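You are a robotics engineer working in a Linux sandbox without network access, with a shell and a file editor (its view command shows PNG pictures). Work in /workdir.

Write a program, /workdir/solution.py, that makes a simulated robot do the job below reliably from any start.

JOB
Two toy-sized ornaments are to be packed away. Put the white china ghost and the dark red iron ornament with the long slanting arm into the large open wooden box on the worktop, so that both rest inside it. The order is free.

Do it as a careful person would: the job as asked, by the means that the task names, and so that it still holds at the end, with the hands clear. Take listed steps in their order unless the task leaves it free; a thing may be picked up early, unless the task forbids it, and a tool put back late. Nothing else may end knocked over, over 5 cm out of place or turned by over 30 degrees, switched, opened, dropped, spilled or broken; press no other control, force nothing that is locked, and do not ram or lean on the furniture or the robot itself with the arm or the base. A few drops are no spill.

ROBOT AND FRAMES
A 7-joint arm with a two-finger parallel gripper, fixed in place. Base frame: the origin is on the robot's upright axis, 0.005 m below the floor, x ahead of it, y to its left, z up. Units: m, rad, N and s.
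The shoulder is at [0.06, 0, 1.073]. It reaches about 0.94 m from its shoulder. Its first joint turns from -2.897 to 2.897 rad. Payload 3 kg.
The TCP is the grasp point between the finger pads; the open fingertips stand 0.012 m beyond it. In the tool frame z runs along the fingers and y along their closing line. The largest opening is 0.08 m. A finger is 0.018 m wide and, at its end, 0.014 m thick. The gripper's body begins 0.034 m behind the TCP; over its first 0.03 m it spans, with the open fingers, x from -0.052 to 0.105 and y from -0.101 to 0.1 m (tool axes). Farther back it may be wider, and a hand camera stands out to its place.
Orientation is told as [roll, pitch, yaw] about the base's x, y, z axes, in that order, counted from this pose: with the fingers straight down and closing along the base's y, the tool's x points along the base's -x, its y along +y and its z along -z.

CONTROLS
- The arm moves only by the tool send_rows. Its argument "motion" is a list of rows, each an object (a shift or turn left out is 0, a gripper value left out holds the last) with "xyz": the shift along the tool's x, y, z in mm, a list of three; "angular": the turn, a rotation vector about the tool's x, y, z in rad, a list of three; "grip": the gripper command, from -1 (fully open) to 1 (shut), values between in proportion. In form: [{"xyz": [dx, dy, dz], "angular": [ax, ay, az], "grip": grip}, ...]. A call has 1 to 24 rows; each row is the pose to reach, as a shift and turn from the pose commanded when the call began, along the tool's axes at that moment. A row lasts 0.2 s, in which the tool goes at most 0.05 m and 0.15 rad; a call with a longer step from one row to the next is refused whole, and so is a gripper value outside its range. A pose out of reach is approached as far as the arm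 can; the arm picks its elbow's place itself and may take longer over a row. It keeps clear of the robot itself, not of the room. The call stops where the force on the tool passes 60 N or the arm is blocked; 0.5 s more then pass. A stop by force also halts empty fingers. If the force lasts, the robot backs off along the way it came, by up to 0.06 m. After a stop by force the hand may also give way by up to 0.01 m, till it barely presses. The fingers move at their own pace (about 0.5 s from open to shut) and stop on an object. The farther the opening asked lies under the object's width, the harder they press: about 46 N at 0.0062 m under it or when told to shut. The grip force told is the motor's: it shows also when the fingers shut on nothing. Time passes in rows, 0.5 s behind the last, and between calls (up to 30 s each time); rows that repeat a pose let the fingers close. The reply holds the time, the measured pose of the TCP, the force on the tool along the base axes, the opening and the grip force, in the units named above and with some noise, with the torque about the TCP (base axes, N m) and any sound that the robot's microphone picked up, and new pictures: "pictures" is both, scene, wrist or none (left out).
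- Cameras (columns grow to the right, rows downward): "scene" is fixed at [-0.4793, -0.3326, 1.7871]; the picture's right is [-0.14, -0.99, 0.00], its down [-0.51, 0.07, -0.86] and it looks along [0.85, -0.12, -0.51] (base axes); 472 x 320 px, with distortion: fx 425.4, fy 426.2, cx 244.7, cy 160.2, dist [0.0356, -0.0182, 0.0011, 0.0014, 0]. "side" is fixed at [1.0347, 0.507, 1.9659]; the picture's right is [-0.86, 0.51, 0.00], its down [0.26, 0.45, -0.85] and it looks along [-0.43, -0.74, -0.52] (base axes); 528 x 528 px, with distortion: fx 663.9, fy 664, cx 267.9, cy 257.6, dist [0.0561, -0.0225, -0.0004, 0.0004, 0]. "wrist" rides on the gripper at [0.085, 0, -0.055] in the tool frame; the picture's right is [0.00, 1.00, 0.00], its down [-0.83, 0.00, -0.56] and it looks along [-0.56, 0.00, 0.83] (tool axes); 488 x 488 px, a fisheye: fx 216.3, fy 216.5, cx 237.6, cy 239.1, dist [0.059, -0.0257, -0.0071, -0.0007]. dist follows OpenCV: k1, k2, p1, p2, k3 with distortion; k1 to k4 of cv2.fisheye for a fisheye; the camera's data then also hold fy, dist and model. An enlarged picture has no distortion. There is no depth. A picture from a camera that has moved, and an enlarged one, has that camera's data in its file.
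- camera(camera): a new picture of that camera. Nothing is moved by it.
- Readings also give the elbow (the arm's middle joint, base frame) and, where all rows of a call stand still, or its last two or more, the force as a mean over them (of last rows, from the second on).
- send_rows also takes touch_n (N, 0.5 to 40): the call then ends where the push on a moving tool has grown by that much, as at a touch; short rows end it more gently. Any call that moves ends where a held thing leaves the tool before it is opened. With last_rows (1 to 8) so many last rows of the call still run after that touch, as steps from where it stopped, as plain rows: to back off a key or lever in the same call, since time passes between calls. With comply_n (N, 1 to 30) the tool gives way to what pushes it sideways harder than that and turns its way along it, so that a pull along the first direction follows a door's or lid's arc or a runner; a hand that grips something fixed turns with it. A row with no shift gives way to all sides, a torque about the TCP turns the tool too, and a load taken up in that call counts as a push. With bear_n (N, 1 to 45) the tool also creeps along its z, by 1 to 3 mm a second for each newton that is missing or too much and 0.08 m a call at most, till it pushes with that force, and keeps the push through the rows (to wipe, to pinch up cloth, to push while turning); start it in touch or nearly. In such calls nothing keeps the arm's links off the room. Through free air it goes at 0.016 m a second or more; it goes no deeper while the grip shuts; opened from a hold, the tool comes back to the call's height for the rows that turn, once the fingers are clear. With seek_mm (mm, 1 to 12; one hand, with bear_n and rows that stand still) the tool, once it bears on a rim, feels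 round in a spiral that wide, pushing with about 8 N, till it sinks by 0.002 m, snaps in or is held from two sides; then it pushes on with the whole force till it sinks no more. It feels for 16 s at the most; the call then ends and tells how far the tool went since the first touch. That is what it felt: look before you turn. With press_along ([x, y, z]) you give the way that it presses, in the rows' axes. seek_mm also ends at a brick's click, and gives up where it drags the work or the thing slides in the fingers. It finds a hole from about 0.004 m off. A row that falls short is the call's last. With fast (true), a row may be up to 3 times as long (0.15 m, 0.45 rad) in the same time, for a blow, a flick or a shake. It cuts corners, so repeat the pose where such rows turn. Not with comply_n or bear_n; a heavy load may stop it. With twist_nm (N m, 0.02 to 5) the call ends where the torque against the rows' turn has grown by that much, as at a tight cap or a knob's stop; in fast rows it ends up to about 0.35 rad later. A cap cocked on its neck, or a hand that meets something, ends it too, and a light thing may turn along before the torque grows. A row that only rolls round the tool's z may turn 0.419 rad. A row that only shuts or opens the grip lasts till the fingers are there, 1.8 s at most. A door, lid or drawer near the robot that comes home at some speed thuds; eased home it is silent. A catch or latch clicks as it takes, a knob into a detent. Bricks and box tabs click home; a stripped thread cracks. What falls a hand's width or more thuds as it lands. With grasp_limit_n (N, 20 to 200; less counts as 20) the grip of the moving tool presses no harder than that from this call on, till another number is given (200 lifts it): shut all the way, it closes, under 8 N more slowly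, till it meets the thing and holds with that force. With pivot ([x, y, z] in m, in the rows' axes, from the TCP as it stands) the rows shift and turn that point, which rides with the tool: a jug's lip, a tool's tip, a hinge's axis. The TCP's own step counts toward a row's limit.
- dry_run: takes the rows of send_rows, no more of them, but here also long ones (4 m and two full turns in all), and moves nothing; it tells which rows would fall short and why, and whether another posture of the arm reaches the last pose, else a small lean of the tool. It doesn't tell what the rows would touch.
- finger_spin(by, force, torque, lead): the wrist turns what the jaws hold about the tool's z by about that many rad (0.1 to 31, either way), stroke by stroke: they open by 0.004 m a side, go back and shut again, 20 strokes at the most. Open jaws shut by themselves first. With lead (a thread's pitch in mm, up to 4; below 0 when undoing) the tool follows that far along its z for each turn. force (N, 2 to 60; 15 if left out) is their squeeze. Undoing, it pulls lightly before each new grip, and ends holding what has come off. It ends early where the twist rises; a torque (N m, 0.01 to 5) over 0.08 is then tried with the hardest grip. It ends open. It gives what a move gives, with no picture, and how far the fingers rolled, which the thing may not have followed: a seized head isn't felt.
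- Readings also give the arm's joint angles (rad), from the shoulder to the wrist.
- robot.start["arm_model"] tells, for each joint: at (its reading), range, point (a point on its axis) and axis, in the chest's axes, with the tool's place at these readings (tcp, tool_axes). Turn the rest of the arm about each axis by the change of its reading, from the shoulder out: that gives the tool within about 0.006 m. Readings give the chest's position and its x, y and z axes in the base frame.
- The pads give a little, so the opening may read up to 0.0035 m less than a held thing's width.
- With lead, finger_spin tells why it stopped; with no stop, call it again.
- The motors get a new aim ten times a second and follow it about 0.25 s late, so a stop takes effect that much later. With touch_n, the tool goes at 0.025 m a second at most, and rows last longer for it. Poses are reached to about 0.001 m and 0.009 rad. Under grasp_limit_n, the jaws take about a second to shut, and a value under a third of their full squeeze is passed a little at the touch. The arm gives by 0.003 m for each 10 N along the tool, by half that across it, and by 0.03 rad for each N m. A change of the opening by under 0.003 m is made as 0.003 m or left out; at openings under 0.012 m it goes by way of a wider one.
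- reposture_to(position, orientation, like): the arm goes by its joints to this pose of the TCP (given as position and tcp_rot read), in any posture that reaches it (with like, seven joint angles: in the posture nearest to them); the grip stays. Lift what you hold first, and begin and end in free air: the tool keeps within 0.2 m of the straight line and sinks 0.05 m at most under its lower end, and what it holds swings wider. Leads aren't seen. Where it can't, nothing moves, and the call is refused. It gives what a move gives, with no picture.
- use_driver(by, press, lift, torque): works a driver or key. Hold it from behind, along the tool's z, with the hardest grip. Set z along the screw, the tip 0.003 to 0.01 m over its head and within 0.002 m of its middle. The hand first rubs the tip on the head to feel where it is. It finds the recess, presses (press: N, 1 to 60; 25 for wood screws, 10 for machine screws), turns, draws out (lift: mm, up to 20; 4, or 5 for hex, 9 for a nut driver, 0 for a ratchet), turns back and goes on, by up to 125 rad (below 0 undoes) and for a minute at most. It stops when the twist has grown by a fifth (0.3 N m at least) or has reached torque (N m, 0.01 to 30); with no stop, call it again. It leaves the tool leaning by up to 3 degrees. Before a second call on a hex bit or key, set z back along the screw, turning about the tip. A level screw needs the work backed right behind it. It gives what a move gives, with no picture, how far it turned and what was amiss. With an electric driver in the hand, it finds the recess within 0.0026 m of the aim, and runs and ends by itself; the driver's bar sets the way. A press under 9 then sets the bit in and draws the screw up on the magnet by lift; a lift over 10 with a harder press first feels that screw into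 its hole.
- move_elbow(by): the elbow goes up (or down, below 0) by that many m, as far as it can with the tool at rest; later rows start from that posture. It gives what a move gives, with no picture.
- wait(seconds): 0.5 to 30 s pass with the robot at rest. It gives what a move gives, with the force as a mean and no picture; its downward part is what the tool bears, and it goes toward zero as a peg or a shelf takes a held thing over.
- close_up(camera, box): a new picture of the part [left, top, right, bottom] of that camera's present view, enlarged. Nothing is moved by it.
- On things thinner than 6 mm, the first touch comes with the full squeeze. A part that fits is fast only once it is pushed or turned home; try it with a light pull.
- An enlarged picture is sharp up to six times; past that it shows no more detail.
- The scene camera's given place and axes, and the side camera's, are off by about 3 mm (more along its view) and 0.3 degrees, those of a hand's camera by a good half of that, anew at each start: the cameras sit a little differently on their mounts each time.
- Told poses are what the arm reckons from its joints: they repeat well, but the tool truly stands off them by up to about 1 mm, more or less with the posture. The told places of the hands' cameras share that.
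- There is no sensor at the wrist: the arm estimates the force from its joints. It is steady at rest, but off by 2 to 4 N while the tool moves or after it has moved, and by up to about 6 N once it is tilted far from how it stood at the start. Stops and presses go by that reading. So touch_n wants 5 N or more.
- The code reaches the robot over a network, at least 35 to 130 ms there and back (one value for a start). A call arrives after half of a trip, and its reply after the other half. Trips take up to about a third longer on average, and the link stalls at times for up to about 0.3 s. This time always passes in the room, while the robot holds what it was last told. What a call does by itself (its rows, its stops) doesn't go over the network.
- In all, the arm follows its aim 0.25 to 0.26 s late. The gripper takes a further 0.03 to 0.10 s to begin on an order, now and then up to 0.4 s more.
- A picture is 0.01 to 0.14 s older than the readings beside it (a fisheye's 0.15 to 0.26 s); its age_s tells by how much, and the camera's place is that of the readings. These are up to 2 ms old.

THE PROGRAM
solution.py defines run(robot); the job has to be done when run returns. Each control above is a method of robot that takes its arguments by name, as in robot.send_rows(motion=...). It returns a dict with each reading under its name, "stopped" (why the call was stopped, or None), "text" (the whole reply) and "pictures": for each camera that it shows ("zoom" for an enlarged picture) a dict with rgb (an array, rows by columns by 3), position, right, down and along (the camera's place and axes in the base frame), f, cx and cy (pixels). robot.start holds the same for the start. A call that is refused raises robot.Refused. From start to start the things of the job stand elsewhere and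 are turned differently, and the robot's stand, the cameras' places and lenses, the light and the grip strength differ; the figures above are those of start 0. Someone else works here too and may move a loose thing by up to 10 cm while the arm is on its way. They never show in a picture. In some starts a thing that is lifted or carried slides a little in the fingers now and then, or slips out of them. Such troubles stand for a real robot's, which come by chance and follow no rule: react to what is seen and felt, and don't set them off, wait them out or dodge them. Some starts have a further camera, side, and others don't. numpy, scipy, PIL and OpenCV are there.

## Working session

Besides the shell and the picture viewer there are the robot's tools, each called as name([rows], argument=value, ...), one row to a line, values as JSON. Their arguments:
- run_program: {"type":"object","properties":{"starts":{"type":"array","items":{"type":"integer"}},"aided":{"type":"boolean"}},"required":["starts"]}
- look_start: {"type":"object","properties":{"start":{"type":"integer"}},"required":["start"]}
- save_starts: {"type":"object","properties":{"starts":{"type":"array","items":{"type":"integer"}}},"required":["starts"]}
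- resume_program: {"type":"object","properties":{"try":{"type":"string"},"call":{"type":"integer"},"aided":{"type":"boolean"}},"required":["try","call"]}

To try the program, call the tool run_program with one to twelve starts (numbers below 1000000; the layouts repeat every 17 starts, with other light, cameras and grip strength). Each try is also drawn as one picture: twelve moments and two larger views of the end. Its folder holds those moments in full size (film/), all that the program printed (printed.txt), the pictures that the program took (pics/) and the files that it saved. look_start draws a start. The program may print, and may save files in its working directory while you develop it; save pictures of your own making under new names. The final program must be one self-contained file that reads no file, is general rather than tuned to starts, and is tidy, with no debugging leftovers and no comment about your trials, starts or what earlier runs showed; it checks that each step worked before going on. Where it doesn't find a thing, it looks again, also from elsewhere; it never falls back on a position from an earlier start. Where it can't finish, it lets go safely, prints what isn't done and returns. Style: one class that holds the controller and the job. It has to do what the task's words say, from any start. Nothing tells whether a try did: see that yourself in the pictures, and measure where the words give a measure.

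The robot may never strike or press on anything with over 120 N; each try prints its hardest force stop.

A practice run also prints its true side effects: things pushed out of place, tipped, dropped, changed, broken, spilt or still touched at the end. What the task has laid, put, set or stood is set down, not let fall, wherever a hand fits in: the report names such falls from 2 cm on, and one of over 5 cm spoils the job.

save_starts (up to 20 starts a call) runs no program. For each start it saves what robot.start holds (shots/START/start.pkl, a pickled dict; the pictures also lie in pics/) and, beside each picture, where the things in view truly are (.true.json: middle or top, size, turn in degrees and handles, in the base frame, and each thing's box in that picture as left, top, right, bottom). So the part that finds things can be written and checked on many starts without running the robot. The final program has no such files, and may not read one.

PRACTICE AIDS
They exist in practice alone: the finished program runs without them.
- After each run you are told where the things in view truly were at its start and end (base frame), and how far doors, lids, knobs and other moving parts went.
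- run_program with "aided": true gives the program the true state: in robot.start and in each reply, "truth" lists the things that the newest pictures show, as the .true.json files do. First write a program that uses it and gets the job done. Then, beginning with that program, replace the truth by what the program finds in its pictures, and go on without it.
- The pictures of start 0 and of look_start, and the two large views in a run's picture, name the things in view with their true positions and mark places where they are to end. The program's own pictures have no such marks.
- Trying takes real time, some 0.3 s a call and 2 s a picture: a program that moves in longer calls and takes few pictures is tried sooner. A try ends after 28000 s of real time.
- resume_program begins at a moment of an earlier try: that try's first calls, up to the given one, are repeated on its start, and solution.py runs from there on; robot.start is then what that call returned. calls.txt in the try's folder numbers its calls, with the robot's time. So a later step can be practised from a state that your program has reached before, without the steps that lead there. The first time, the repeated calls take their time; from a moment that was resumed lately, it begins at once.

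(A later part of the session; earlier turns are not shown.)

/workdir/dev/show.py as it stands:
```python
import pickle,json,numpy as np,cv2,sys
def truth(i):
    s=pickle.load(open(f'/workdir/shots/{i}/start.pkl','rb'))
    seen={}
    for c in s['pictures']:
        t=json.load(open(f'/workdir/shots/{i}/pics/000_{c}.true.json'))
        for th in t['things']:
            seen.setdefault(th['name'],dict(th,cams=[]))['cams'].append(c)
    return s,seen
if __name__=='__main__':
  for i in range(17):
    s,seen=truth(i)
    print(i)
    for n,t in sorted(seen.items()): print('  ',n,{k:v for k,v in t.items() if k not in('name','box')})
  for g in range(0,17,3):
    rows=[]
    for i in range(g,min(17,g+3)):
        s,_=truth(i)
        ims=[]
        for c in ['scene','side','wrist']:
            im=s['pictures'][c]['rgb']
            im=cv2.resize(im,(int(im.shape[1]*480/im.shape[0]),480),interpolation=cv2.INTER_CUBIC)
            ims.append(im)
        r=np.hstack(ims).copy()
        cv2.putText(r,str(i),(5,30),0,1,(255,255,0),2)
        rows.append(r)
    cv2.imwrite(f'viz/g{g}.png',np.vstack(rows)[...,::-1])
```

run_program(starts=[3,14,16], aided=true)

```text
start 3: the program ran to its end; ended at 1 s after 6 calls; force stops 0; side effects: none; picture: runs/003_start3/film.png
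truly, at the start (base frame, m): china ghost ornament middle [0.518, 0.319, 1.286], turned 93.0 degrees; fruit crate middle [0.251, 0.67, 0.96], turned -36.0 degrees; antique stirrer ornament middle [0.236, 0.297, 0.969], turned 118.0 degrees; iron spider ornament middle [0.34, 0.608, 1.505], turned 51.0 degrees; little wooden tray middle [0.505, 0.285, 1.23], turned -39.0 degrees; birch cone ornament middle [0.522, 0.515, 1.64], turned 51.0 degrees
truly, at the end (base frame, m): china ghost ornament middle [0.518, 0.319, 1.286], turned 93.0 degrees; fruit crate middle [0.251, 0.67, 0.96], turned -36.0 degrees; antique stirrer ornament middle [0.236, 0.297, 0.969], turned 118.0 degrees; iron spider ornament middle [0.34, 0.608, 1.505], turned 51.0 degrees; little wooden tray middle [0.505, 0.285, 1.23], turned -39.0 degrees; birch cone ornament middle [0.522, 0.515, 1.64], turned 51.0 degrees
scene china ghost ornament 217 114 40 {'position': array([-0.7476,  0.9111,  2.0777]), 'right': array([-0.487 , -0.8734,  0.    ]), 'down': array([-0.5076,  0.2831, -0.8137]), 'along': array([ 0.7107, -0.3963, -0.5812]), 'f': 1737.2, 'cx': 346.7, 'cy': 343.5, 'age_s': 0.03, 'rgb': (319, 472, 3)} 4.00 times; it has an f, cx and cy of its own
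scene antique stirrer ornament 260 223 40 {'position': array([-0.7476,  0.9111,  2.0777]), 'right': array([-0.487 , -0.8734,  0.    ]), 'down': array([-0.5076,  0.2831, -0.8137]), 'along': array([ 0.7107, -0.3963, -0.5812]), 'f': 1740.7, 'cx': 174.7, 'cy': -91.0, 'age_s': 0.03, 'rgb': (319, 472, 3)} 4.00 times; it has an f, cx and cy of its own
side china ghost ornament 429 278 90 {'position': array([ 0.4916, -0.3188,  1.8805]), 'right': array([0.9578, 0.2875, 0.    ]), 'down': array([ 0.1953, -0.6507, -0.7337]), 'along': array([-0.211 ,  0.7028, -0.6794]), 'f': 1918.3, 'cx': -203.8, 'cy': 205.9, 'age_s': 0.038, 'rgb': (528, 528, 3)} 2.92 times; it has an f, cx and cy of its own
side antique stirrer ornament 227 387 69 {'position': array([ 0.4916, -0.3188,  1.8805]), 'right': array([0.9578, 0.2875, 0.    ]), 'down': array([ 0.1953, -0.6507, -0.7337]), 'along': array([-0.211 ,  0.7028, -0.6794]), 'f': 2479.2, 'cx': 418.0, 'cy': -221.0, 'age_s': 0.038, 'rgb': (528, 528, 3)} 3.78 times; it has an f, cx and cy of its own
wrist china ghost ornament 247 350 52 {'position': array([0.0729, 0.2972, 1.5081]), 'right': array([-1.3e-03,  1.0e+00,  2.0e-04]), 'down': array([0.8261, 0.001 , 0.5636]), 'along': array([ 0.5636,  0.0009, -0.8261]), 'f': 743.5, 'cx': 202.2, 'cy': -207.0, 'age_s': 0.221, 'rgb': (488, 488, 3)} 3.44 times; it has an f, cx and cy of its own
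wrist antique stirrer ornament 237 172 46 {'position': array([0.0729, 0.2972, 1.508 ]), 'right': array([-1.4e-03,  1.0e+00,  2.0e-04]), 'down': array([0.826 , 0.001 , 0.5636]), 'along': array([ 0.5636,  0.0009, -0.826 ]), 'f': 1022.6, 'cx': 246.9, 'cy': 587.8, 'age_s': 0.241, 'rgb': (488, 488, 3)} 4.73 times; it has an f, cx and cy of its own

start 14: the program ran to its end; ended at 1 s after 6 calls; force stops 0; side effects: none; picture: runs/003_start14/film.png
truly, at the start (base frame, m): china ghost ornament middle [0.653, 0.317, 1.28], turned -59.0 degrees; fruit crate middle [0.348, 0.734, 0.954], turned 152.0 degrees; antique stirrer ornament middle [0.424, 0.313, 0.963], turned -28.0 degrees; little wooden tray middle [0.675, 0.266, 1.224], turned -43.0 degrees
truly, at the end (base frame, m): china ghost ornament middle [0.653, 0.317, 1.28], turned -59.0 degrees; fruit crate middle [0.348, 0.734, 0.954], turned 152.0 degrees; antique stirrer ornament middle [0.424, 0.313, 0.963], turned -28.0 degrees; little wooden tray middle [0.675, 0.266, 1.224], turned -43.0 degrees
scene china ghost ornament 289 108 40 {'position': array([-0.323 ,  0.7865,  1.9924]), 'right': array([-0.2925, -0.9563,  0.    ]), 'down': array([-0.6415,  0.1962, -0.7416]), 'along': array([ 0.7092, -0.2169, -0.6708]), 'f': 1395.0, 'cx': 59.3, 'cy': 367.5, 'age_s': 0.1, 'rgb': (319, 472, 3)} 4.00 times; it has an f, cx and cy of its own
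scene antique stirrer ornament 306 210 40 {'position': array([-0.323 ,  0.7865,  1.9924]), 'right': array([-0.2925, -0.9563,  0.    ]), 'down': array([-0.6415,  0.1962, -0.7416]), 'along': array([ 0.7092, -0.2169, -0.6708]), 'f': 1396.5, 'cx': -8.6, 'cy': -39.0, 'age_s': 0.101, 'rgb': (319, 472, 3)} 4.00 times; it has an f, cx and cy of its own
side china ghost ornament 432 306 103 {'position': array([ 0.8424, -0.3177,  1.6388]), 'right': array([0.841, 0.541, 0.   ]), 'down': array([ 0.2296, -0.357 , -0.9055]), 'along': array([-0.4898,  0.7615, -0.4244]), 'f': 1657.3, 'cx': -140.5, 'cy': 141.2, 'age_s': 0.09, 'rgb': (528, 528, 3)} 2.55 times; it has an f, cx and cy of its own
side antique stirrer ornament 260 452 76 {'position': array([ 0.8424, -0.3177,  1.6388]), 'right': array([0.841, 0.541, 0.   ]), 'down': array([ 0.2296, -0.357 , -0.9055]), 'along': array([-0.4898,  0.7615, -0.4244]), 'f': 2237.6, 'cx': 291.0, 'cy': -398.1, 'age_s': 0.113, 'rgb': (528, 528, 3)} 3.44 times; it has an f, cx and cy of its own
wrist china ghost ornament 325 341 59 {'position': array([0.2916, 0.1546, 1.4691]), 'right': array([ 2.9e-03,  1.0e+00, -3.0e-04]), 'down': array([ 0.8272, -0.0022,  0.5619]), 'along': array([ 0.5619, -0.0019, -0.8272]), 'f': 542.1, 'cx': -62.8, 'cy': -109.1, 'age_s': 0.242, 'rgb': (488, 488, 3)} 2.51 times; it has an f, cx and cy of its own
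wrist antique stirrer ornament 303 166 47 {'position': array([0.2916, 0.1546, 1.4692]), 'right': array([ 2.8e-03,  1.0e+00, -3.0e-04]), 'down': array([ 0.8272, -0.0021,  0.5619]), 'along': array([ 0.5619, -0.0019, -0.8272]), 'f': 889.7, 'cx': -71.2, 'cy': 595.8, 'age_s': 0.243, 'rgb': (488, 488, 3)} 4.11 times; it has an f, cx and cy of its own

start 16: the program ran to its end; ended at 0 s after 6 calls; force stops 0; side effects: none; picture: runs/003_start16/film.png
truly, at the start (base frame, m): china ghost ornament middle [0.573, -0.311, 1.281], turned -144.0 degrees; fruit crate middle [0.751, 0.338, 0.955], turned 175.0 degrees; antique stirrer ornament middle [0.576, 0.096, 0.964], turned 68.0 degrees; little wooden tray middle [0.595, -0.307, 1.225], turned -93.0 degrees; microwave door middle [0.496, -0.387, 1.066], turned to 0.0 degrees (shut 0.0, open 100.0); birch cone ornament middle [0.791, -0.187, 1.635], turned -3.0 degrees; halloween skull ornament middle [0.674, -0.541, 1.281], turned -63.0 degrees; iron spider ornament middle [0.761, 0.015, 1.5], turned -3.0 degrees
truly, at the end (base frame, m): china ghost ornament middle [0.573, -0.311, 1.281], turned -144.0 degrees; fruit crate middle [0.751, 0.338, 0.955], turned 175.0 degrees; antique stirrer ornament middle [0.576, 0.096, 0.964], turned 68.0 degrees; little wooden tray middle [0.595, -0.307, 1.225], turned -93.0 degrees; microwave door middle [0.496, -0.387, 1.066], turned to 0.0 degrees (shut 0.0, open 100.0); birch cone ornament middle [0.791, -0.187, 1.635], turned -3.0 degrees; halloween skull ornament middle [0.674, -0.541, 1.281], turned -63.0 degrees; iron spider ornament middle [0.761, 0.015, 1.5], turned -3.0 degrees
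truly, parts that move: microwave door turns from 0 (shut) to 100 (open) degrees: 0 at the start, 0 to 0 on the way, 0 at the end
scene china ghost ornament 227 102 40 {'position': array([0.6418, 0.95  , 1.8108]), 'right': array([-0.9939,  0.1103,  0.    ]), 'down': array([ 0.0598,  0.5394, -0.84  ]), 'along': array([-0.0926, -0.8348, -0.5427]), 'f': 1287.8, 'cx': 306.7, 'cy': 391.6, 'age_s': 0.066, 'rgb': (319, 472, 3)} 4.00 times; it has an f, cx and cy of its own
scene antique stirrer ornament 236 227 40 {'position': array([0.6418, 0.95  , 1.8108]), 'right': array([-0.9939,  0.1103,  0.    ]), 'down': array([ 0.0598,  0.5394, -0.84  ]), 'along': array([-0.0926, -0.8348, -0.5427]), 'f': 1291.8, 'cx': 270.9, 'cy': -107.5, 'age_s': 0.126, 'rgb': (319, 472, 3)} 4.02 times; it has an f, cx and cy of its own
side china ghost ornament 382 187 41 {'position': array([0.0633, 1.4715, 2.2102]), 'right': array([-0.8979, -0.4402,  0.    ]), 'down': array([-0.2374,  0.4843, -0.8421]), 'along': array([ 0.3707, -0.7561, -0.5393]), 'f': 4543.4, 'cx': -461.8, 'cy': 716.2, 'age_s': 0.108, 'rgb': (528, 528, 3)} 6.38 times; it has an f, cx and cy of its own
side antique stirrer ornament 322 355 44 {'position': array([0.0633, 1.4715, 2.2102]), 'right': array([-0.8979, -0.4402,  0.    ]), 'down': array([-0.2374,  0.4843, -0.8421]), 'along': array([ 0.3707, -0.7561, -0.5393]), 'f': 4232.4, 'cx': -53.9, 'cy': -316.3, 'age_s': 0.101, 'rgb': (528, 528, 3)} 5.94 times; it has an f, cx and cy of its own
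wrist china ghost ornament 178 307 80 {'position': array([ 0.3255, -0.2261,  1.4707]), 'right': array([ 5.e-04,  1.e+00, -4.e-04]), 'down': array([ 8.267e-01, -2.000e-04,  5.626e-01]), 'along': array([ 5.626e-01, -6.000e-04, -8.267e-01]), 'f': 481.3, 'cx': 432.3, 'cy': 33.0, 'age_s': 0.189, 'rgb': (488, 488, 3)} 2.23 times; it has an f, cx and cy of its own
wrist antique stirrer ornament 351 211 40 {'position': array([ 0.3255, -0.2261,  1.4707]), 'right': array([ 4.e-04,  1.e+00, -3.e-04]), 'down': array([ 8.267e-01, -1.000e-04,  5.626e-01]), 'along': array([ 5.626e-01, -6.000e-04, -8.267e-01]), 'f': 948.8, 'cx': -332.8, 'cy': 395.1, 'age_s': 0.192, 'rgb': (488, 488, 3)} 4.39 times; it has an f, cx and cy of its own
```

```bash
cd /workdir; cat > dev/z1.py <<'E'
import pickle,cv2,numpy as np
for nm in('china','antique'):
  rows=[]
  for st in (3,14,16):
    s,out=pickle.load(open(f'runs/003_start{st}/zoom.pkl','rb'))
    r=[]
    for cam,n,p in out:
        if n.startswith(nm):
            im=p['rgb']; im=cv2.resize(im,(int(im.shape[1]*400/im.shape[0]),400)); r.append(im)
    rows.append(np.hstack(r))
  cv2.imwrite(f'viz/z_{nm}.png',np.vstack(rows)[...,::-1])
E
python3 dev/z1.py
```

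```text
(no output)
```

View /workdir/viz/z_china.png

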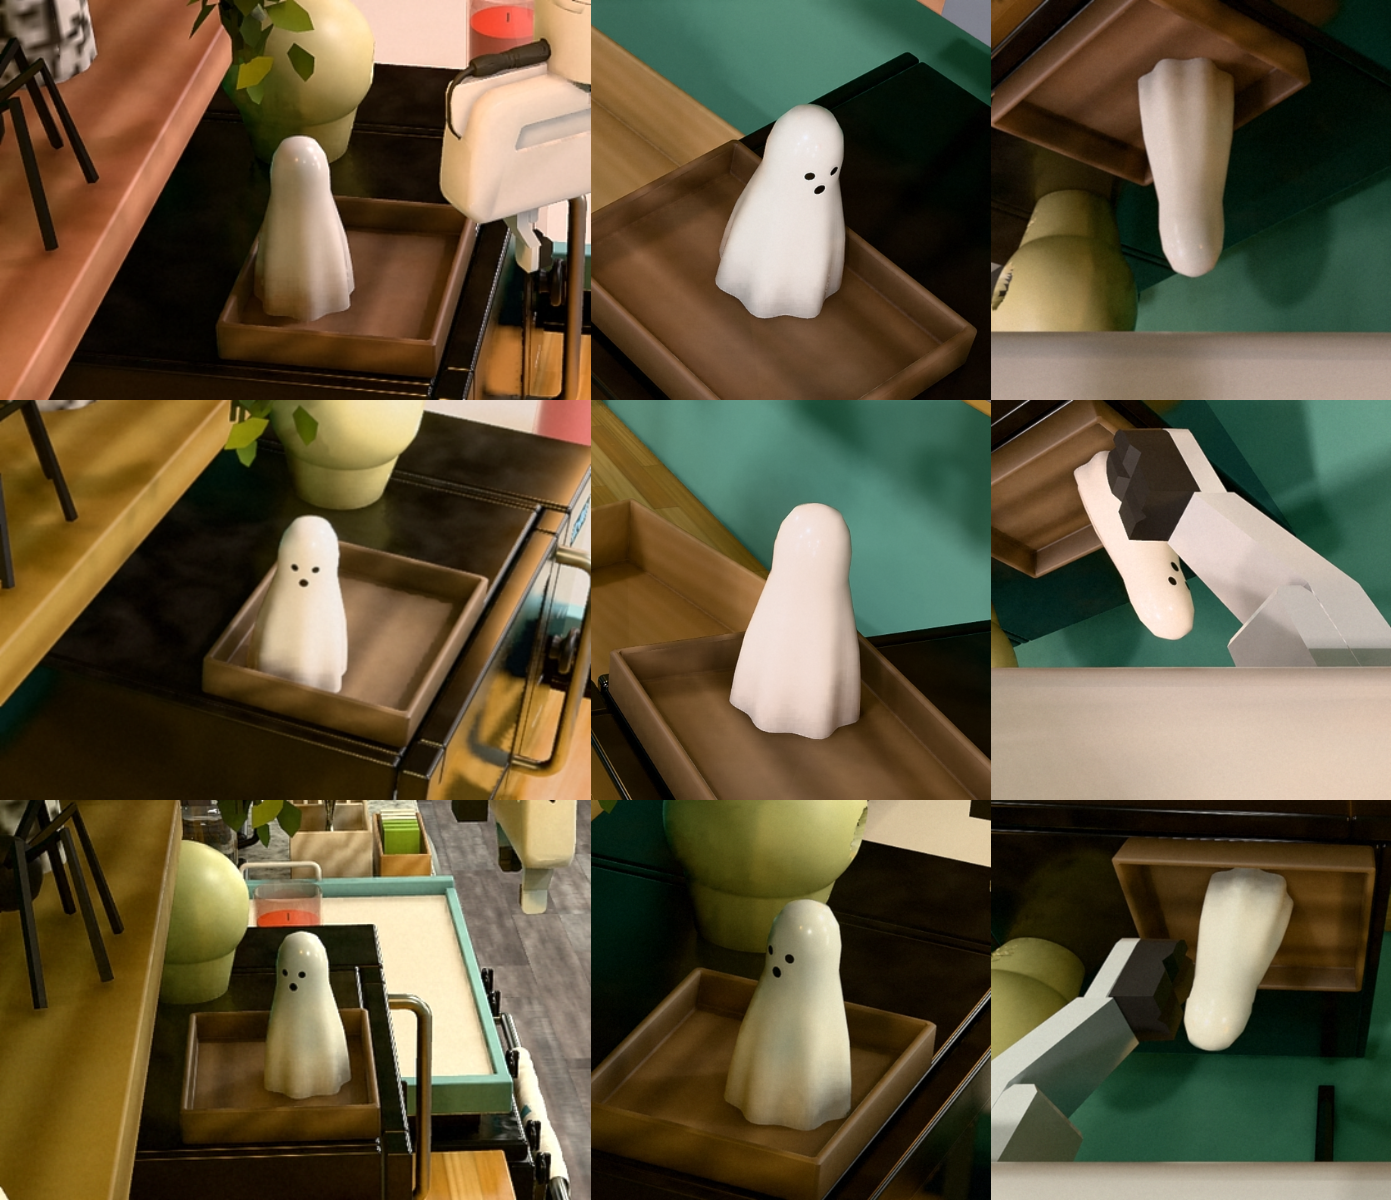

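View /workdir/viz/z_antique.png

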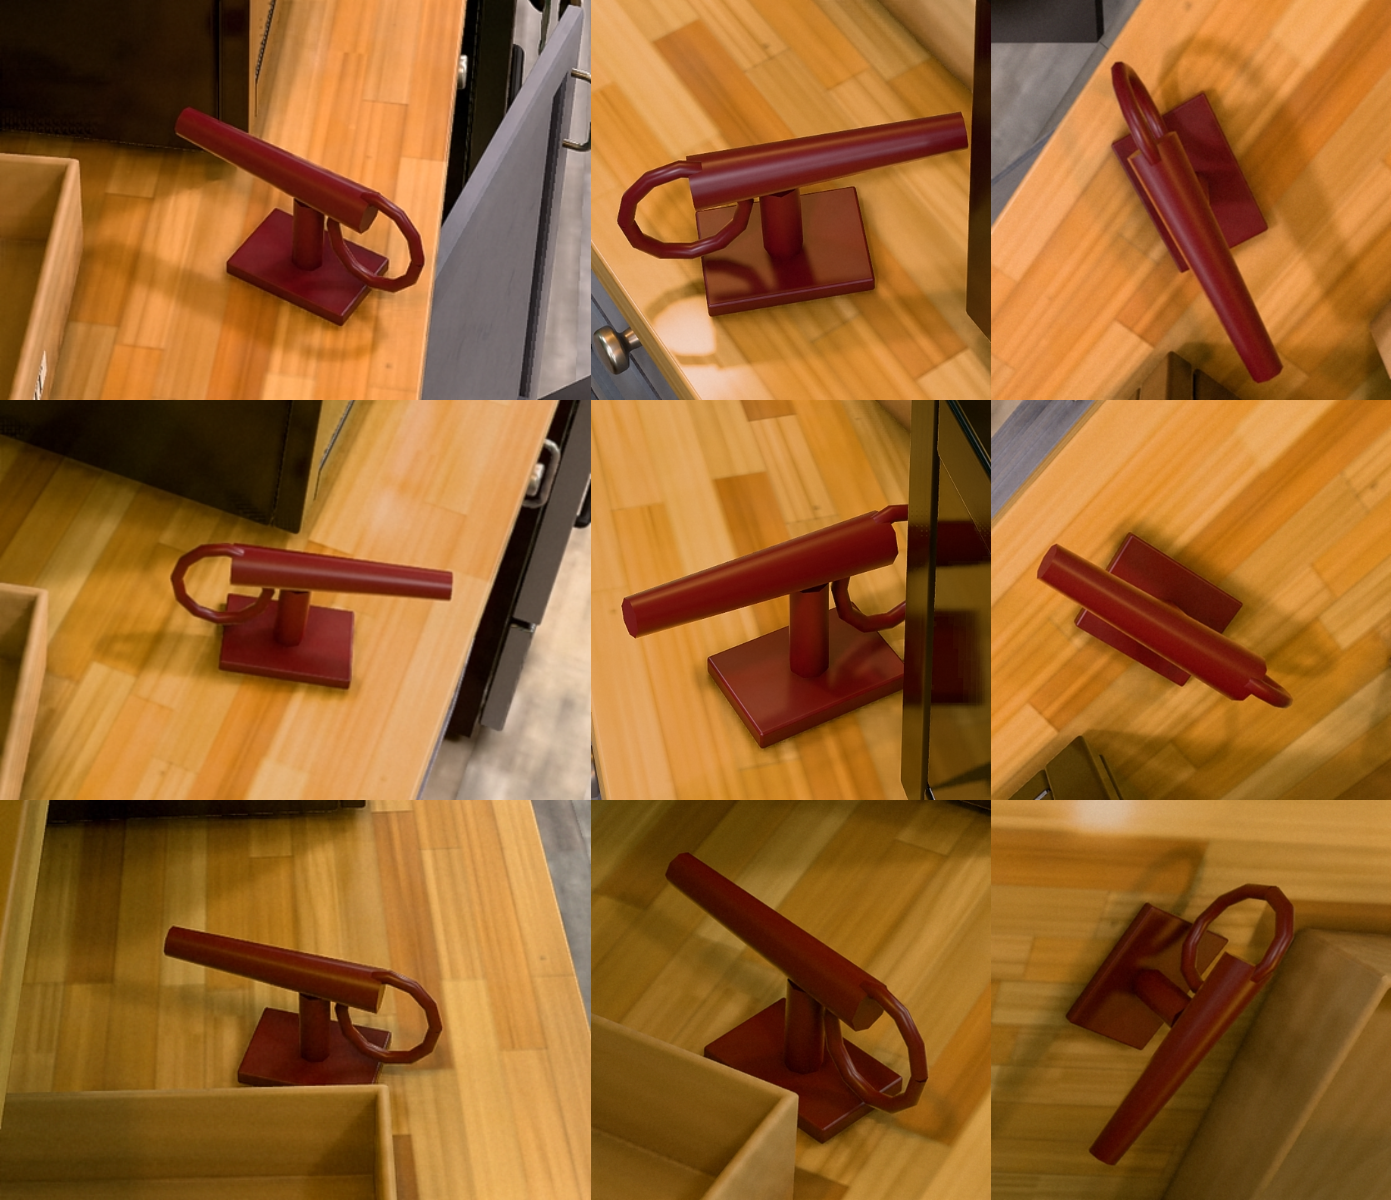

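```bash
cd /workdir; cat > dev/lib.py <<'E'
import numpy as np, cv2, pickle, json
from show import truth
def project(c,P):
    P=np.asarray(P)-c['position']
    x,y,z=P@c['right'],P@c['down'],P@c['along']
    k=c.get('dist')
    if c.get('model')=='fisheye':
        r=np.hypot(x,y); t=np.arctan2(r,z)
        d=t*(1+k[0]*t**2+k[1]*t**4+k[2]*t**6+k[3]*t**8)/np.maximum(r,1e-9)
        x,y=x*d,y*d
    else:
        z=np.maximum(z,1e-3)
        x,y=x/z,y/z
        if k is not None:
            r2=np.minimum(x*x+y*y,1.5); d=1+k[0]*r2+k[1]*r2*r2
            x,y=x*d+2*k[2]*x*y+k[3]*(r2+2*x*x),y*d+k[2]*(r2+2*y*y)+2*k[3]*x*y
    return np.stack([c['f']*x+c['cx'],c.get('fy',c['f'])*y+c['cy']],-1)
def Rz(a): return np.array([[np.cos(a),-np.sin(a),0],[np.sin(a),np.cos(a),0],[0,0,1]])
def circle(c,ax,r,n=12):
    ax=np.array(ax,float); ax/=np.linalg.norm(ax); a=np.array([0,1,0.]); b=np.cross(ax,a)
    t=np.arange(n)*2*np.pi/n
    return np.array(c)+r*(np.outer(np.cos(t),a)+np.outer(np.sin(t),b))
def render(c,parts,R,t,off=(0,0),ss=1):
    m=np.zeros(c['rgb'].shape[:2],np.uint8)
    for p in parts:
        uv=project(c,p@R.T+t)+off
        cv2.fillConvexPoly(m,cv2.convexHull(np.round(uv*16).astype(np.int32)),255,cv2.LINE_8,4)
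    return m
E
cat > dev/fitobj.py <<'E'
from lib import *
from scipy.optimize import minimize
def iron(p):
    L,W,H,rp,x0,z0,r0,x1,z1,r1,xr,zr,Rr,rr=p
    parts=[np.array([[a*L/2,b*W/2,c*H] for a in(-1,1) for b in(-1,1) for c in(0,1)])]
    parts.append(np.vstack([circle([0,0,H],[0,0,1],rp),circle([0,0,0.072],[0,0,1],rp)]))
    ax=[x1-x0,0,z1-z0]
    parts.append(np.vstack([circle([x0,0,z0],ax,r0),circle([x1,0,z1],ax,r1)]))
    cs=[circle([xr+Rr*np.cos(a),0,zr+Rr*np.sin(a)],[-np.sin(a),0,np.cos(a)],rr,8) for a in np.linspace(0,2*np.pi,13)]
    parts+=[np.vstack(cs[i:i+2]) for i in range(12)]
    return parts
views=[]
for st in (3,14,16):
    s,out=pickle.load(open(f'../runs/003_start{st}/zoom.pkl','rb'))
    th=[t for t in s['truth'] if t['name'].startswith('antique')][0]
    for cam,n,p in out:
        if n.startswith('antique') and (st,cam) not in[(14,'side'),(16,'side'),(16,'scene')]:
            im=cv2.GaussianBlur(p['rgb'],(0,0),0.8).astype(float)+4
            m=((im[...,1]/im[...,0]<0.42)&(im[...,0]>30)).astype(np.uint8)
            nn,l,stt,_=cv2.connectedComponentsWithStats(m); m=(l==1+np.argmax(stt[1:,4]))
            views.append((p,th,m))
x=np.array([0.09,0.07,0.01,0.011,-0.04,0.07,0.015,0.11,0.098,0.01,-0.05,0.055,0.033,0.004,-0.012])
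offs=[np.zeros(2) for v in views]
def pose(th,dx):
    R=Rz(np.radians(th['yaw']-90)); return R,np.array([*th['centre'][:2],th['foot_top_z'][0]])+R@[dx,0,0]
def cost1(x,v,o):
    p,th,m=v; r=render(p,iron(x[:14]),*pose(th,x[14]),o)>0
    return (r^m).sum()/m.sum()
for it in range(3):
    for i,v in enumerate(views):
        offs[i]=minimize(lambda o:cost1(x,v,o),offs[i],method='Nelder-Mead',options=dict(initial_simplex=offs[i]+[[0,0],[5,0],[0,5]],xatol=.2)).x
    r=minimize(lambda x:sum(cost1(x,v,o) for v,o in zip(views,offs)),x,method='Nelder-Mead',options=dict(initial_simplex=np.vstack([x,x+0.003*np.eye(15)]),maxfev=700,adaptive=True)); x=r.x
    print(r.fun/len(views),np.round(x,4).tolist())
print(np.round(offs,1).tolist())
ims=[]
for (p,th,m),o in zip(views,offs):
    im=p['rgb'].copy(); r=render(p,iron(x[:14]),*pose(th,x[14]),o)
    cv2.drawContours(im,cv2.findContours(r,cv2.RETR_LIST,1)[0],-1,(0,255,255),1)
    ims.append(cv2.resize(im,(400,400)))
cv2.imwrite('../viz/a.png',np.vstack([np.hstack(ims[:3]),np.hstack(ims[3:6])])[...,::-1])
# ghost profile
ims=[]
for st,cm in ((14,'side'),(3,'side'),(14,'scene')):
    s,out=pickle.load(open(f'../runs/003_start{st}/zoom.pkl','rb'))
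    th=[t for t in s['truth'] if t['name'].startswith('china')][0]
    p=[p for cam,n,p in out if n.startswith('china') and cam==cm][0]
    prof=[(0,0.036),(0.04,0.031),(0.065,0.026),(0.085,0.0205),(0.11,0.0195),(0.122,0.014),(0.13,0.004)]
    cs=[circle([0,0,z],[0,0,1],r,24) for z,r in prof]
    r=render(p,[np.vstack(cs[i:i+2]) for i in range(len(cs)-1)],np.eye(3),np.array([*th['centre'][:2],th['foot_top_z'][0]]))
    im=p['rgb'].copy();cv2.drawContours(im,cv2.findContours(r,cv2.RETR_LIST,1)[0],-1,(255,0,0),1)
    ims.append(cv2.resize(im,(int(im.shape[1]*528/im.shape[0]),528)))
cv2.imwrite('../viz/b.png',np.hstack(ims)[...,::-1])
E
cd dev; time python3 fitobj.py
```

```text
0.5984768347115291 [0.089, 0.0623, 0.0063, 0.0104, -0.0429, 0.0816, 0.0143, 0.1105, 0.0914, 0.0091, -0.0486, 0.0558, 0.0405, 0.0039, -0.0087]
0.5783815763090269 [0.0889, 0.0623, 0.0067, 0.0103, -0.0429, 0.0816, 0.0144, 0.1106, 0.0914, 0.0091, -0.0486, 0.0558, 0.0406, 0.0039, -0.0087]
0.5775869142962231 [0.0889, 0.0623, 0.0067, 0.0103, -0.0429, 0.0816, 0.0144, 0.1106, 0.0914, 0.0091, -0.0486, 0.0558, 0.0406, 0.0039, -0.0087]
[[0.4, 6.6], [-3.0, -10.0], [6.2, 1.3], [4.2, -5.8], [-1.9, -1.1], [4.0, 3.7]]
real	0m14.593s
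user	0m14.392s
sys	0m0.147s
```

View /workdir/viz/a.png

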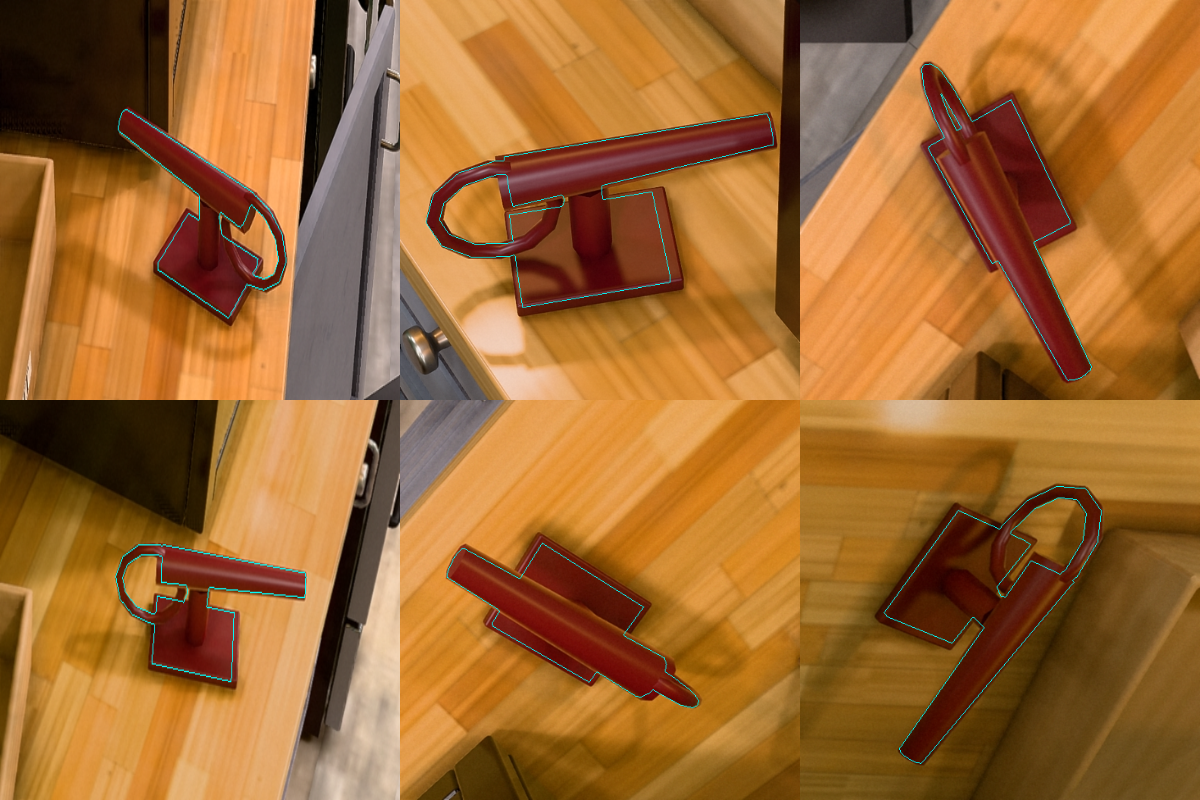

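View /workdir/viz/b.png

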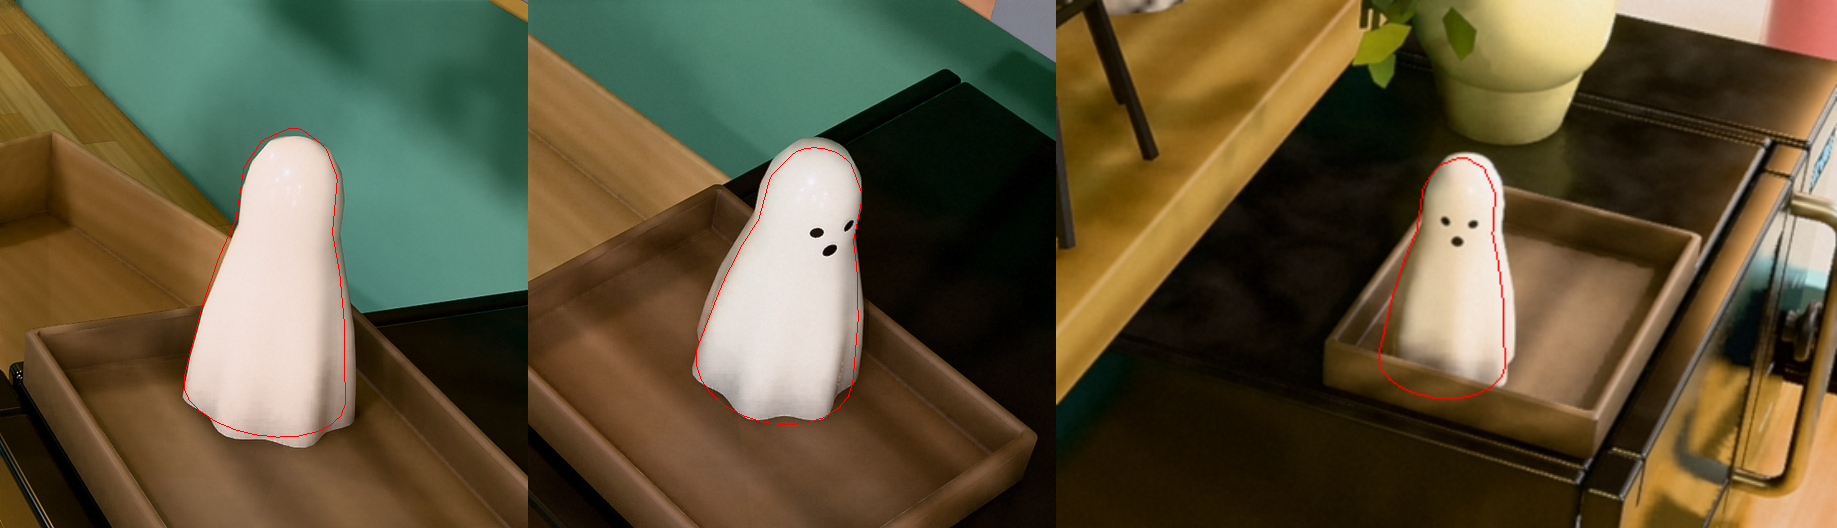

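```bash
cd /workdir/dev; python3 - <<'E'
from lib import *
ims=[]
for st in (3,14,16):
    s,out=pickle.load(open(f'../runs/003_start{st}/zoom.pkl','rb'))
    r=[]
    for cam,n,p in out:
        if n.startswith('antique'):
            im=cv2.GaussianBlur(p['rgb'],(0,0),0.8).astype(float)+4
            g=np.clip(im[...,1]/im[...,0],0,1)
            r.append(cv2.resize(cv2.applyColorMap((g*255).astype(np.uint8),cv2.COLORMAP_NIPY_SPECTRAL if hasattr(cv2,'COLORMAP_NIPY_SPECTRAL') else cv2.COLORMAP_TURBO),(330,300)))
    ims.append(np.hstack(r))
a=np.vstack(ims)
bar=cv2.applyColorMap(np.tile(np.linspace(0,255,990).astype(np.uint8),(20,1)),cv2.COLORMAP_TURBO)
for k in range(11): cv2.putText(bar,str(k/10),(int(k*99),15),0,.5,(255,255,255))
cv2.imwrite('../viz/a.png',np.vstack([a,bar]))
E
```

```text
(no output)
```

View /workdir/viz/a.png

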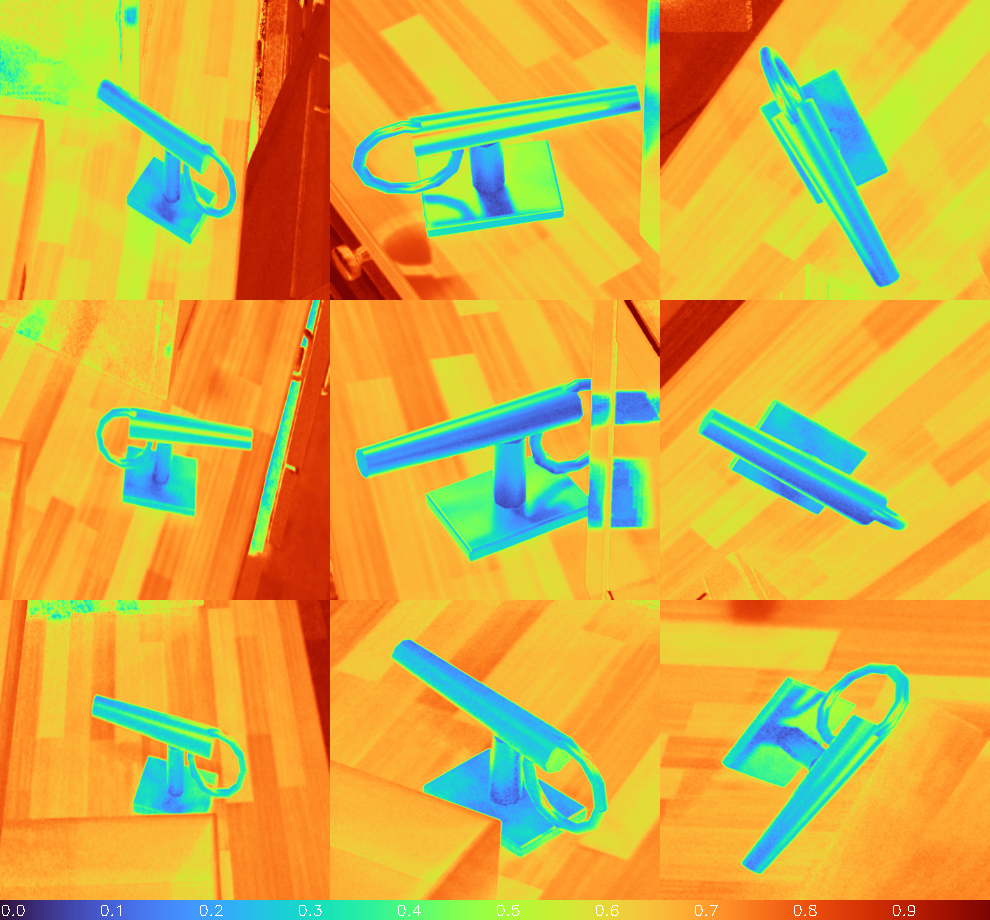

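```bash
cd /workdir/dev; python3 - <<'E'
import re
s=open('fitobj.py').read()
s=s.replace("m=((im[...,1]/im[...,0]<0.42)&(im[...,0]>30)).astype(np.uint8)","R_,G_,B_=im.transpose(2,0,1); m=(((G_-B_)<0.36*(R_-B_))&(R_-G_>22)&(G_<0.65*R_)&(G_<85)).astype(np.uint8); m=cv2.morphologyEx(m,cv2.MORPH_CLOSE,np.ones((3,3)))")
s=s.replace("x=np.array([0.09,0.07,0.01,0.011,-0.04,0.07,0.015,0.11,0.098,0.01,-0.05,0.055,0.033,0.004,-0.012])","x=np.array([0.1,0.07,0.01,0.012,-0.045,0.078,0.016,0.112,0.095,0.01,-0.05,0.055,0.038,0.004,-0.01])")
s=s.replace("im=p['rgb'].copy(); r=render(p,iron","im=p['rgb'].copy(); im[m,2]+=60; r=render(p,iron")
s=s.replace("range(3):","range(5):")
s=s[:s.index('# ghost')]
open('fitobj.py','w').write(s)
E
python3 fitobj.py
cat > fitroom.py <<'E'
from lib import *
from scipy.optimize import minimize
from scipy.ndimage import map_coordinates
R2=lambda a:Rz(a)[:2,:2]
ref={'little wooden tray':((0.105,-0.12),-90),'iron spider ornament':((0.254,0.2106),0)}
def room(i):
    s,t=truth(i)
    for n,(p,y) in ref.items():
        if n in t:
            yaw=np.radians(t[n]['yaw']-y); o=np.array(t[n]['centre'][:2])-R2(yaw)@p
            return s,yaw,np.array([*o,t['fruit crate']['foot_top_z'][0]])
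def box(x0,x1,y0,y1,z0,z1):
    c=np.array([[x,y,z] for x in(x0,x1) for y in(y0,y1) for z in(z0,z1)])
    return [(c[i],c[j]) for i in range(8) for j in range(i) if (c[i]!=c[j]).sum()==1]
def draw(i,cam,boxes,sc=1.7):
    s,yaw,o=room(i); c=s['pictures'][cam]
    im=cv2.resize(c['rgb'],None,fx=sc,fy=sc,interpolation=cv2.INTER_CUBIC)
    im=(255*(im/255.)**0.7).astype(np.uint8)
    for b in boxes:
        for a,e in box(*b):
            P=np.linspace(a,e,40)@Rz(yaw).T+o
            P=P[(P-c['position'])@c['along']>0.1]
            uv=(project(c,P)+.5)*sc-.5
            if len(uv)>1: cv2.polylines(im,[np.round(uv*16).astype(np.int32)],False,(255,0,255),1,cv2.LINE_AA,4)
    return im
if __name__=='__main__':
    B=[(-0.005,0.37,-0.52,0.0,0.01,0.3),(-0.2,0.44,-0.58,1.7,-0.035,0),(0.19,0.44,-0.2,1.7,0.505,0.543),(0.025,0.185,-0.22,-0.02,0.3,0.33)]
    cv2.imwrite('../viz/b.png',np.hstack([draw(6,'side',B),draw(7,'side',B)])[...,::-1])
E
python3 fitroom.py
```

```text
0.1755570154125096 [0.0982, 0.0696, 0.0054, 0.011, -0.0492, 0.0823, 0.0144, 0.1099, 0.0932, 0.0098, -0.0487, 0.0564, 0.0416, 0.0038, -0.0082]
0.17210581394888746 [0.0982, 0.0695, 0.0055, 0.0109, -0.0491, 0.0822, 0.0146, 0.1101, 0.0933, 0.0097, -0.0486, 0.0565, 0.0417, 0.0038, -0.0081]
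0.17138163019032918 [0.0982, 0.0695, 0.0055, 0.0106, -0.049, 0.0823, 0.0147, 0.1101, 0.0933, 0.0097, -0.0486, 0.0566, 0.0417, 0.0038, -0.0081]
0.17072761178521736 [0.0982, 0.0696, 0.0054, 0.0107, -0.049, 0.0824, 0.0146, 0.11, 0.0934, 0.0097, -0.0487, 0.0567, 0.0417, 0.0038, -0.0081]
0.17049970064412187 [0.0982, 0.0696, 0.0054, 0.0107, -0.049, 0.0824, 0.0146, 0.11, 0.0934, 0.0097, -0.0487, 0.0567, 0.0417, 0.0038, -0.0081]
[[0.9, 7.4], [0.4, -7.7], [5.0, 2.4], [4.8, -4.7], [-1.5, -2.4], [1.7, 3.8]]
```

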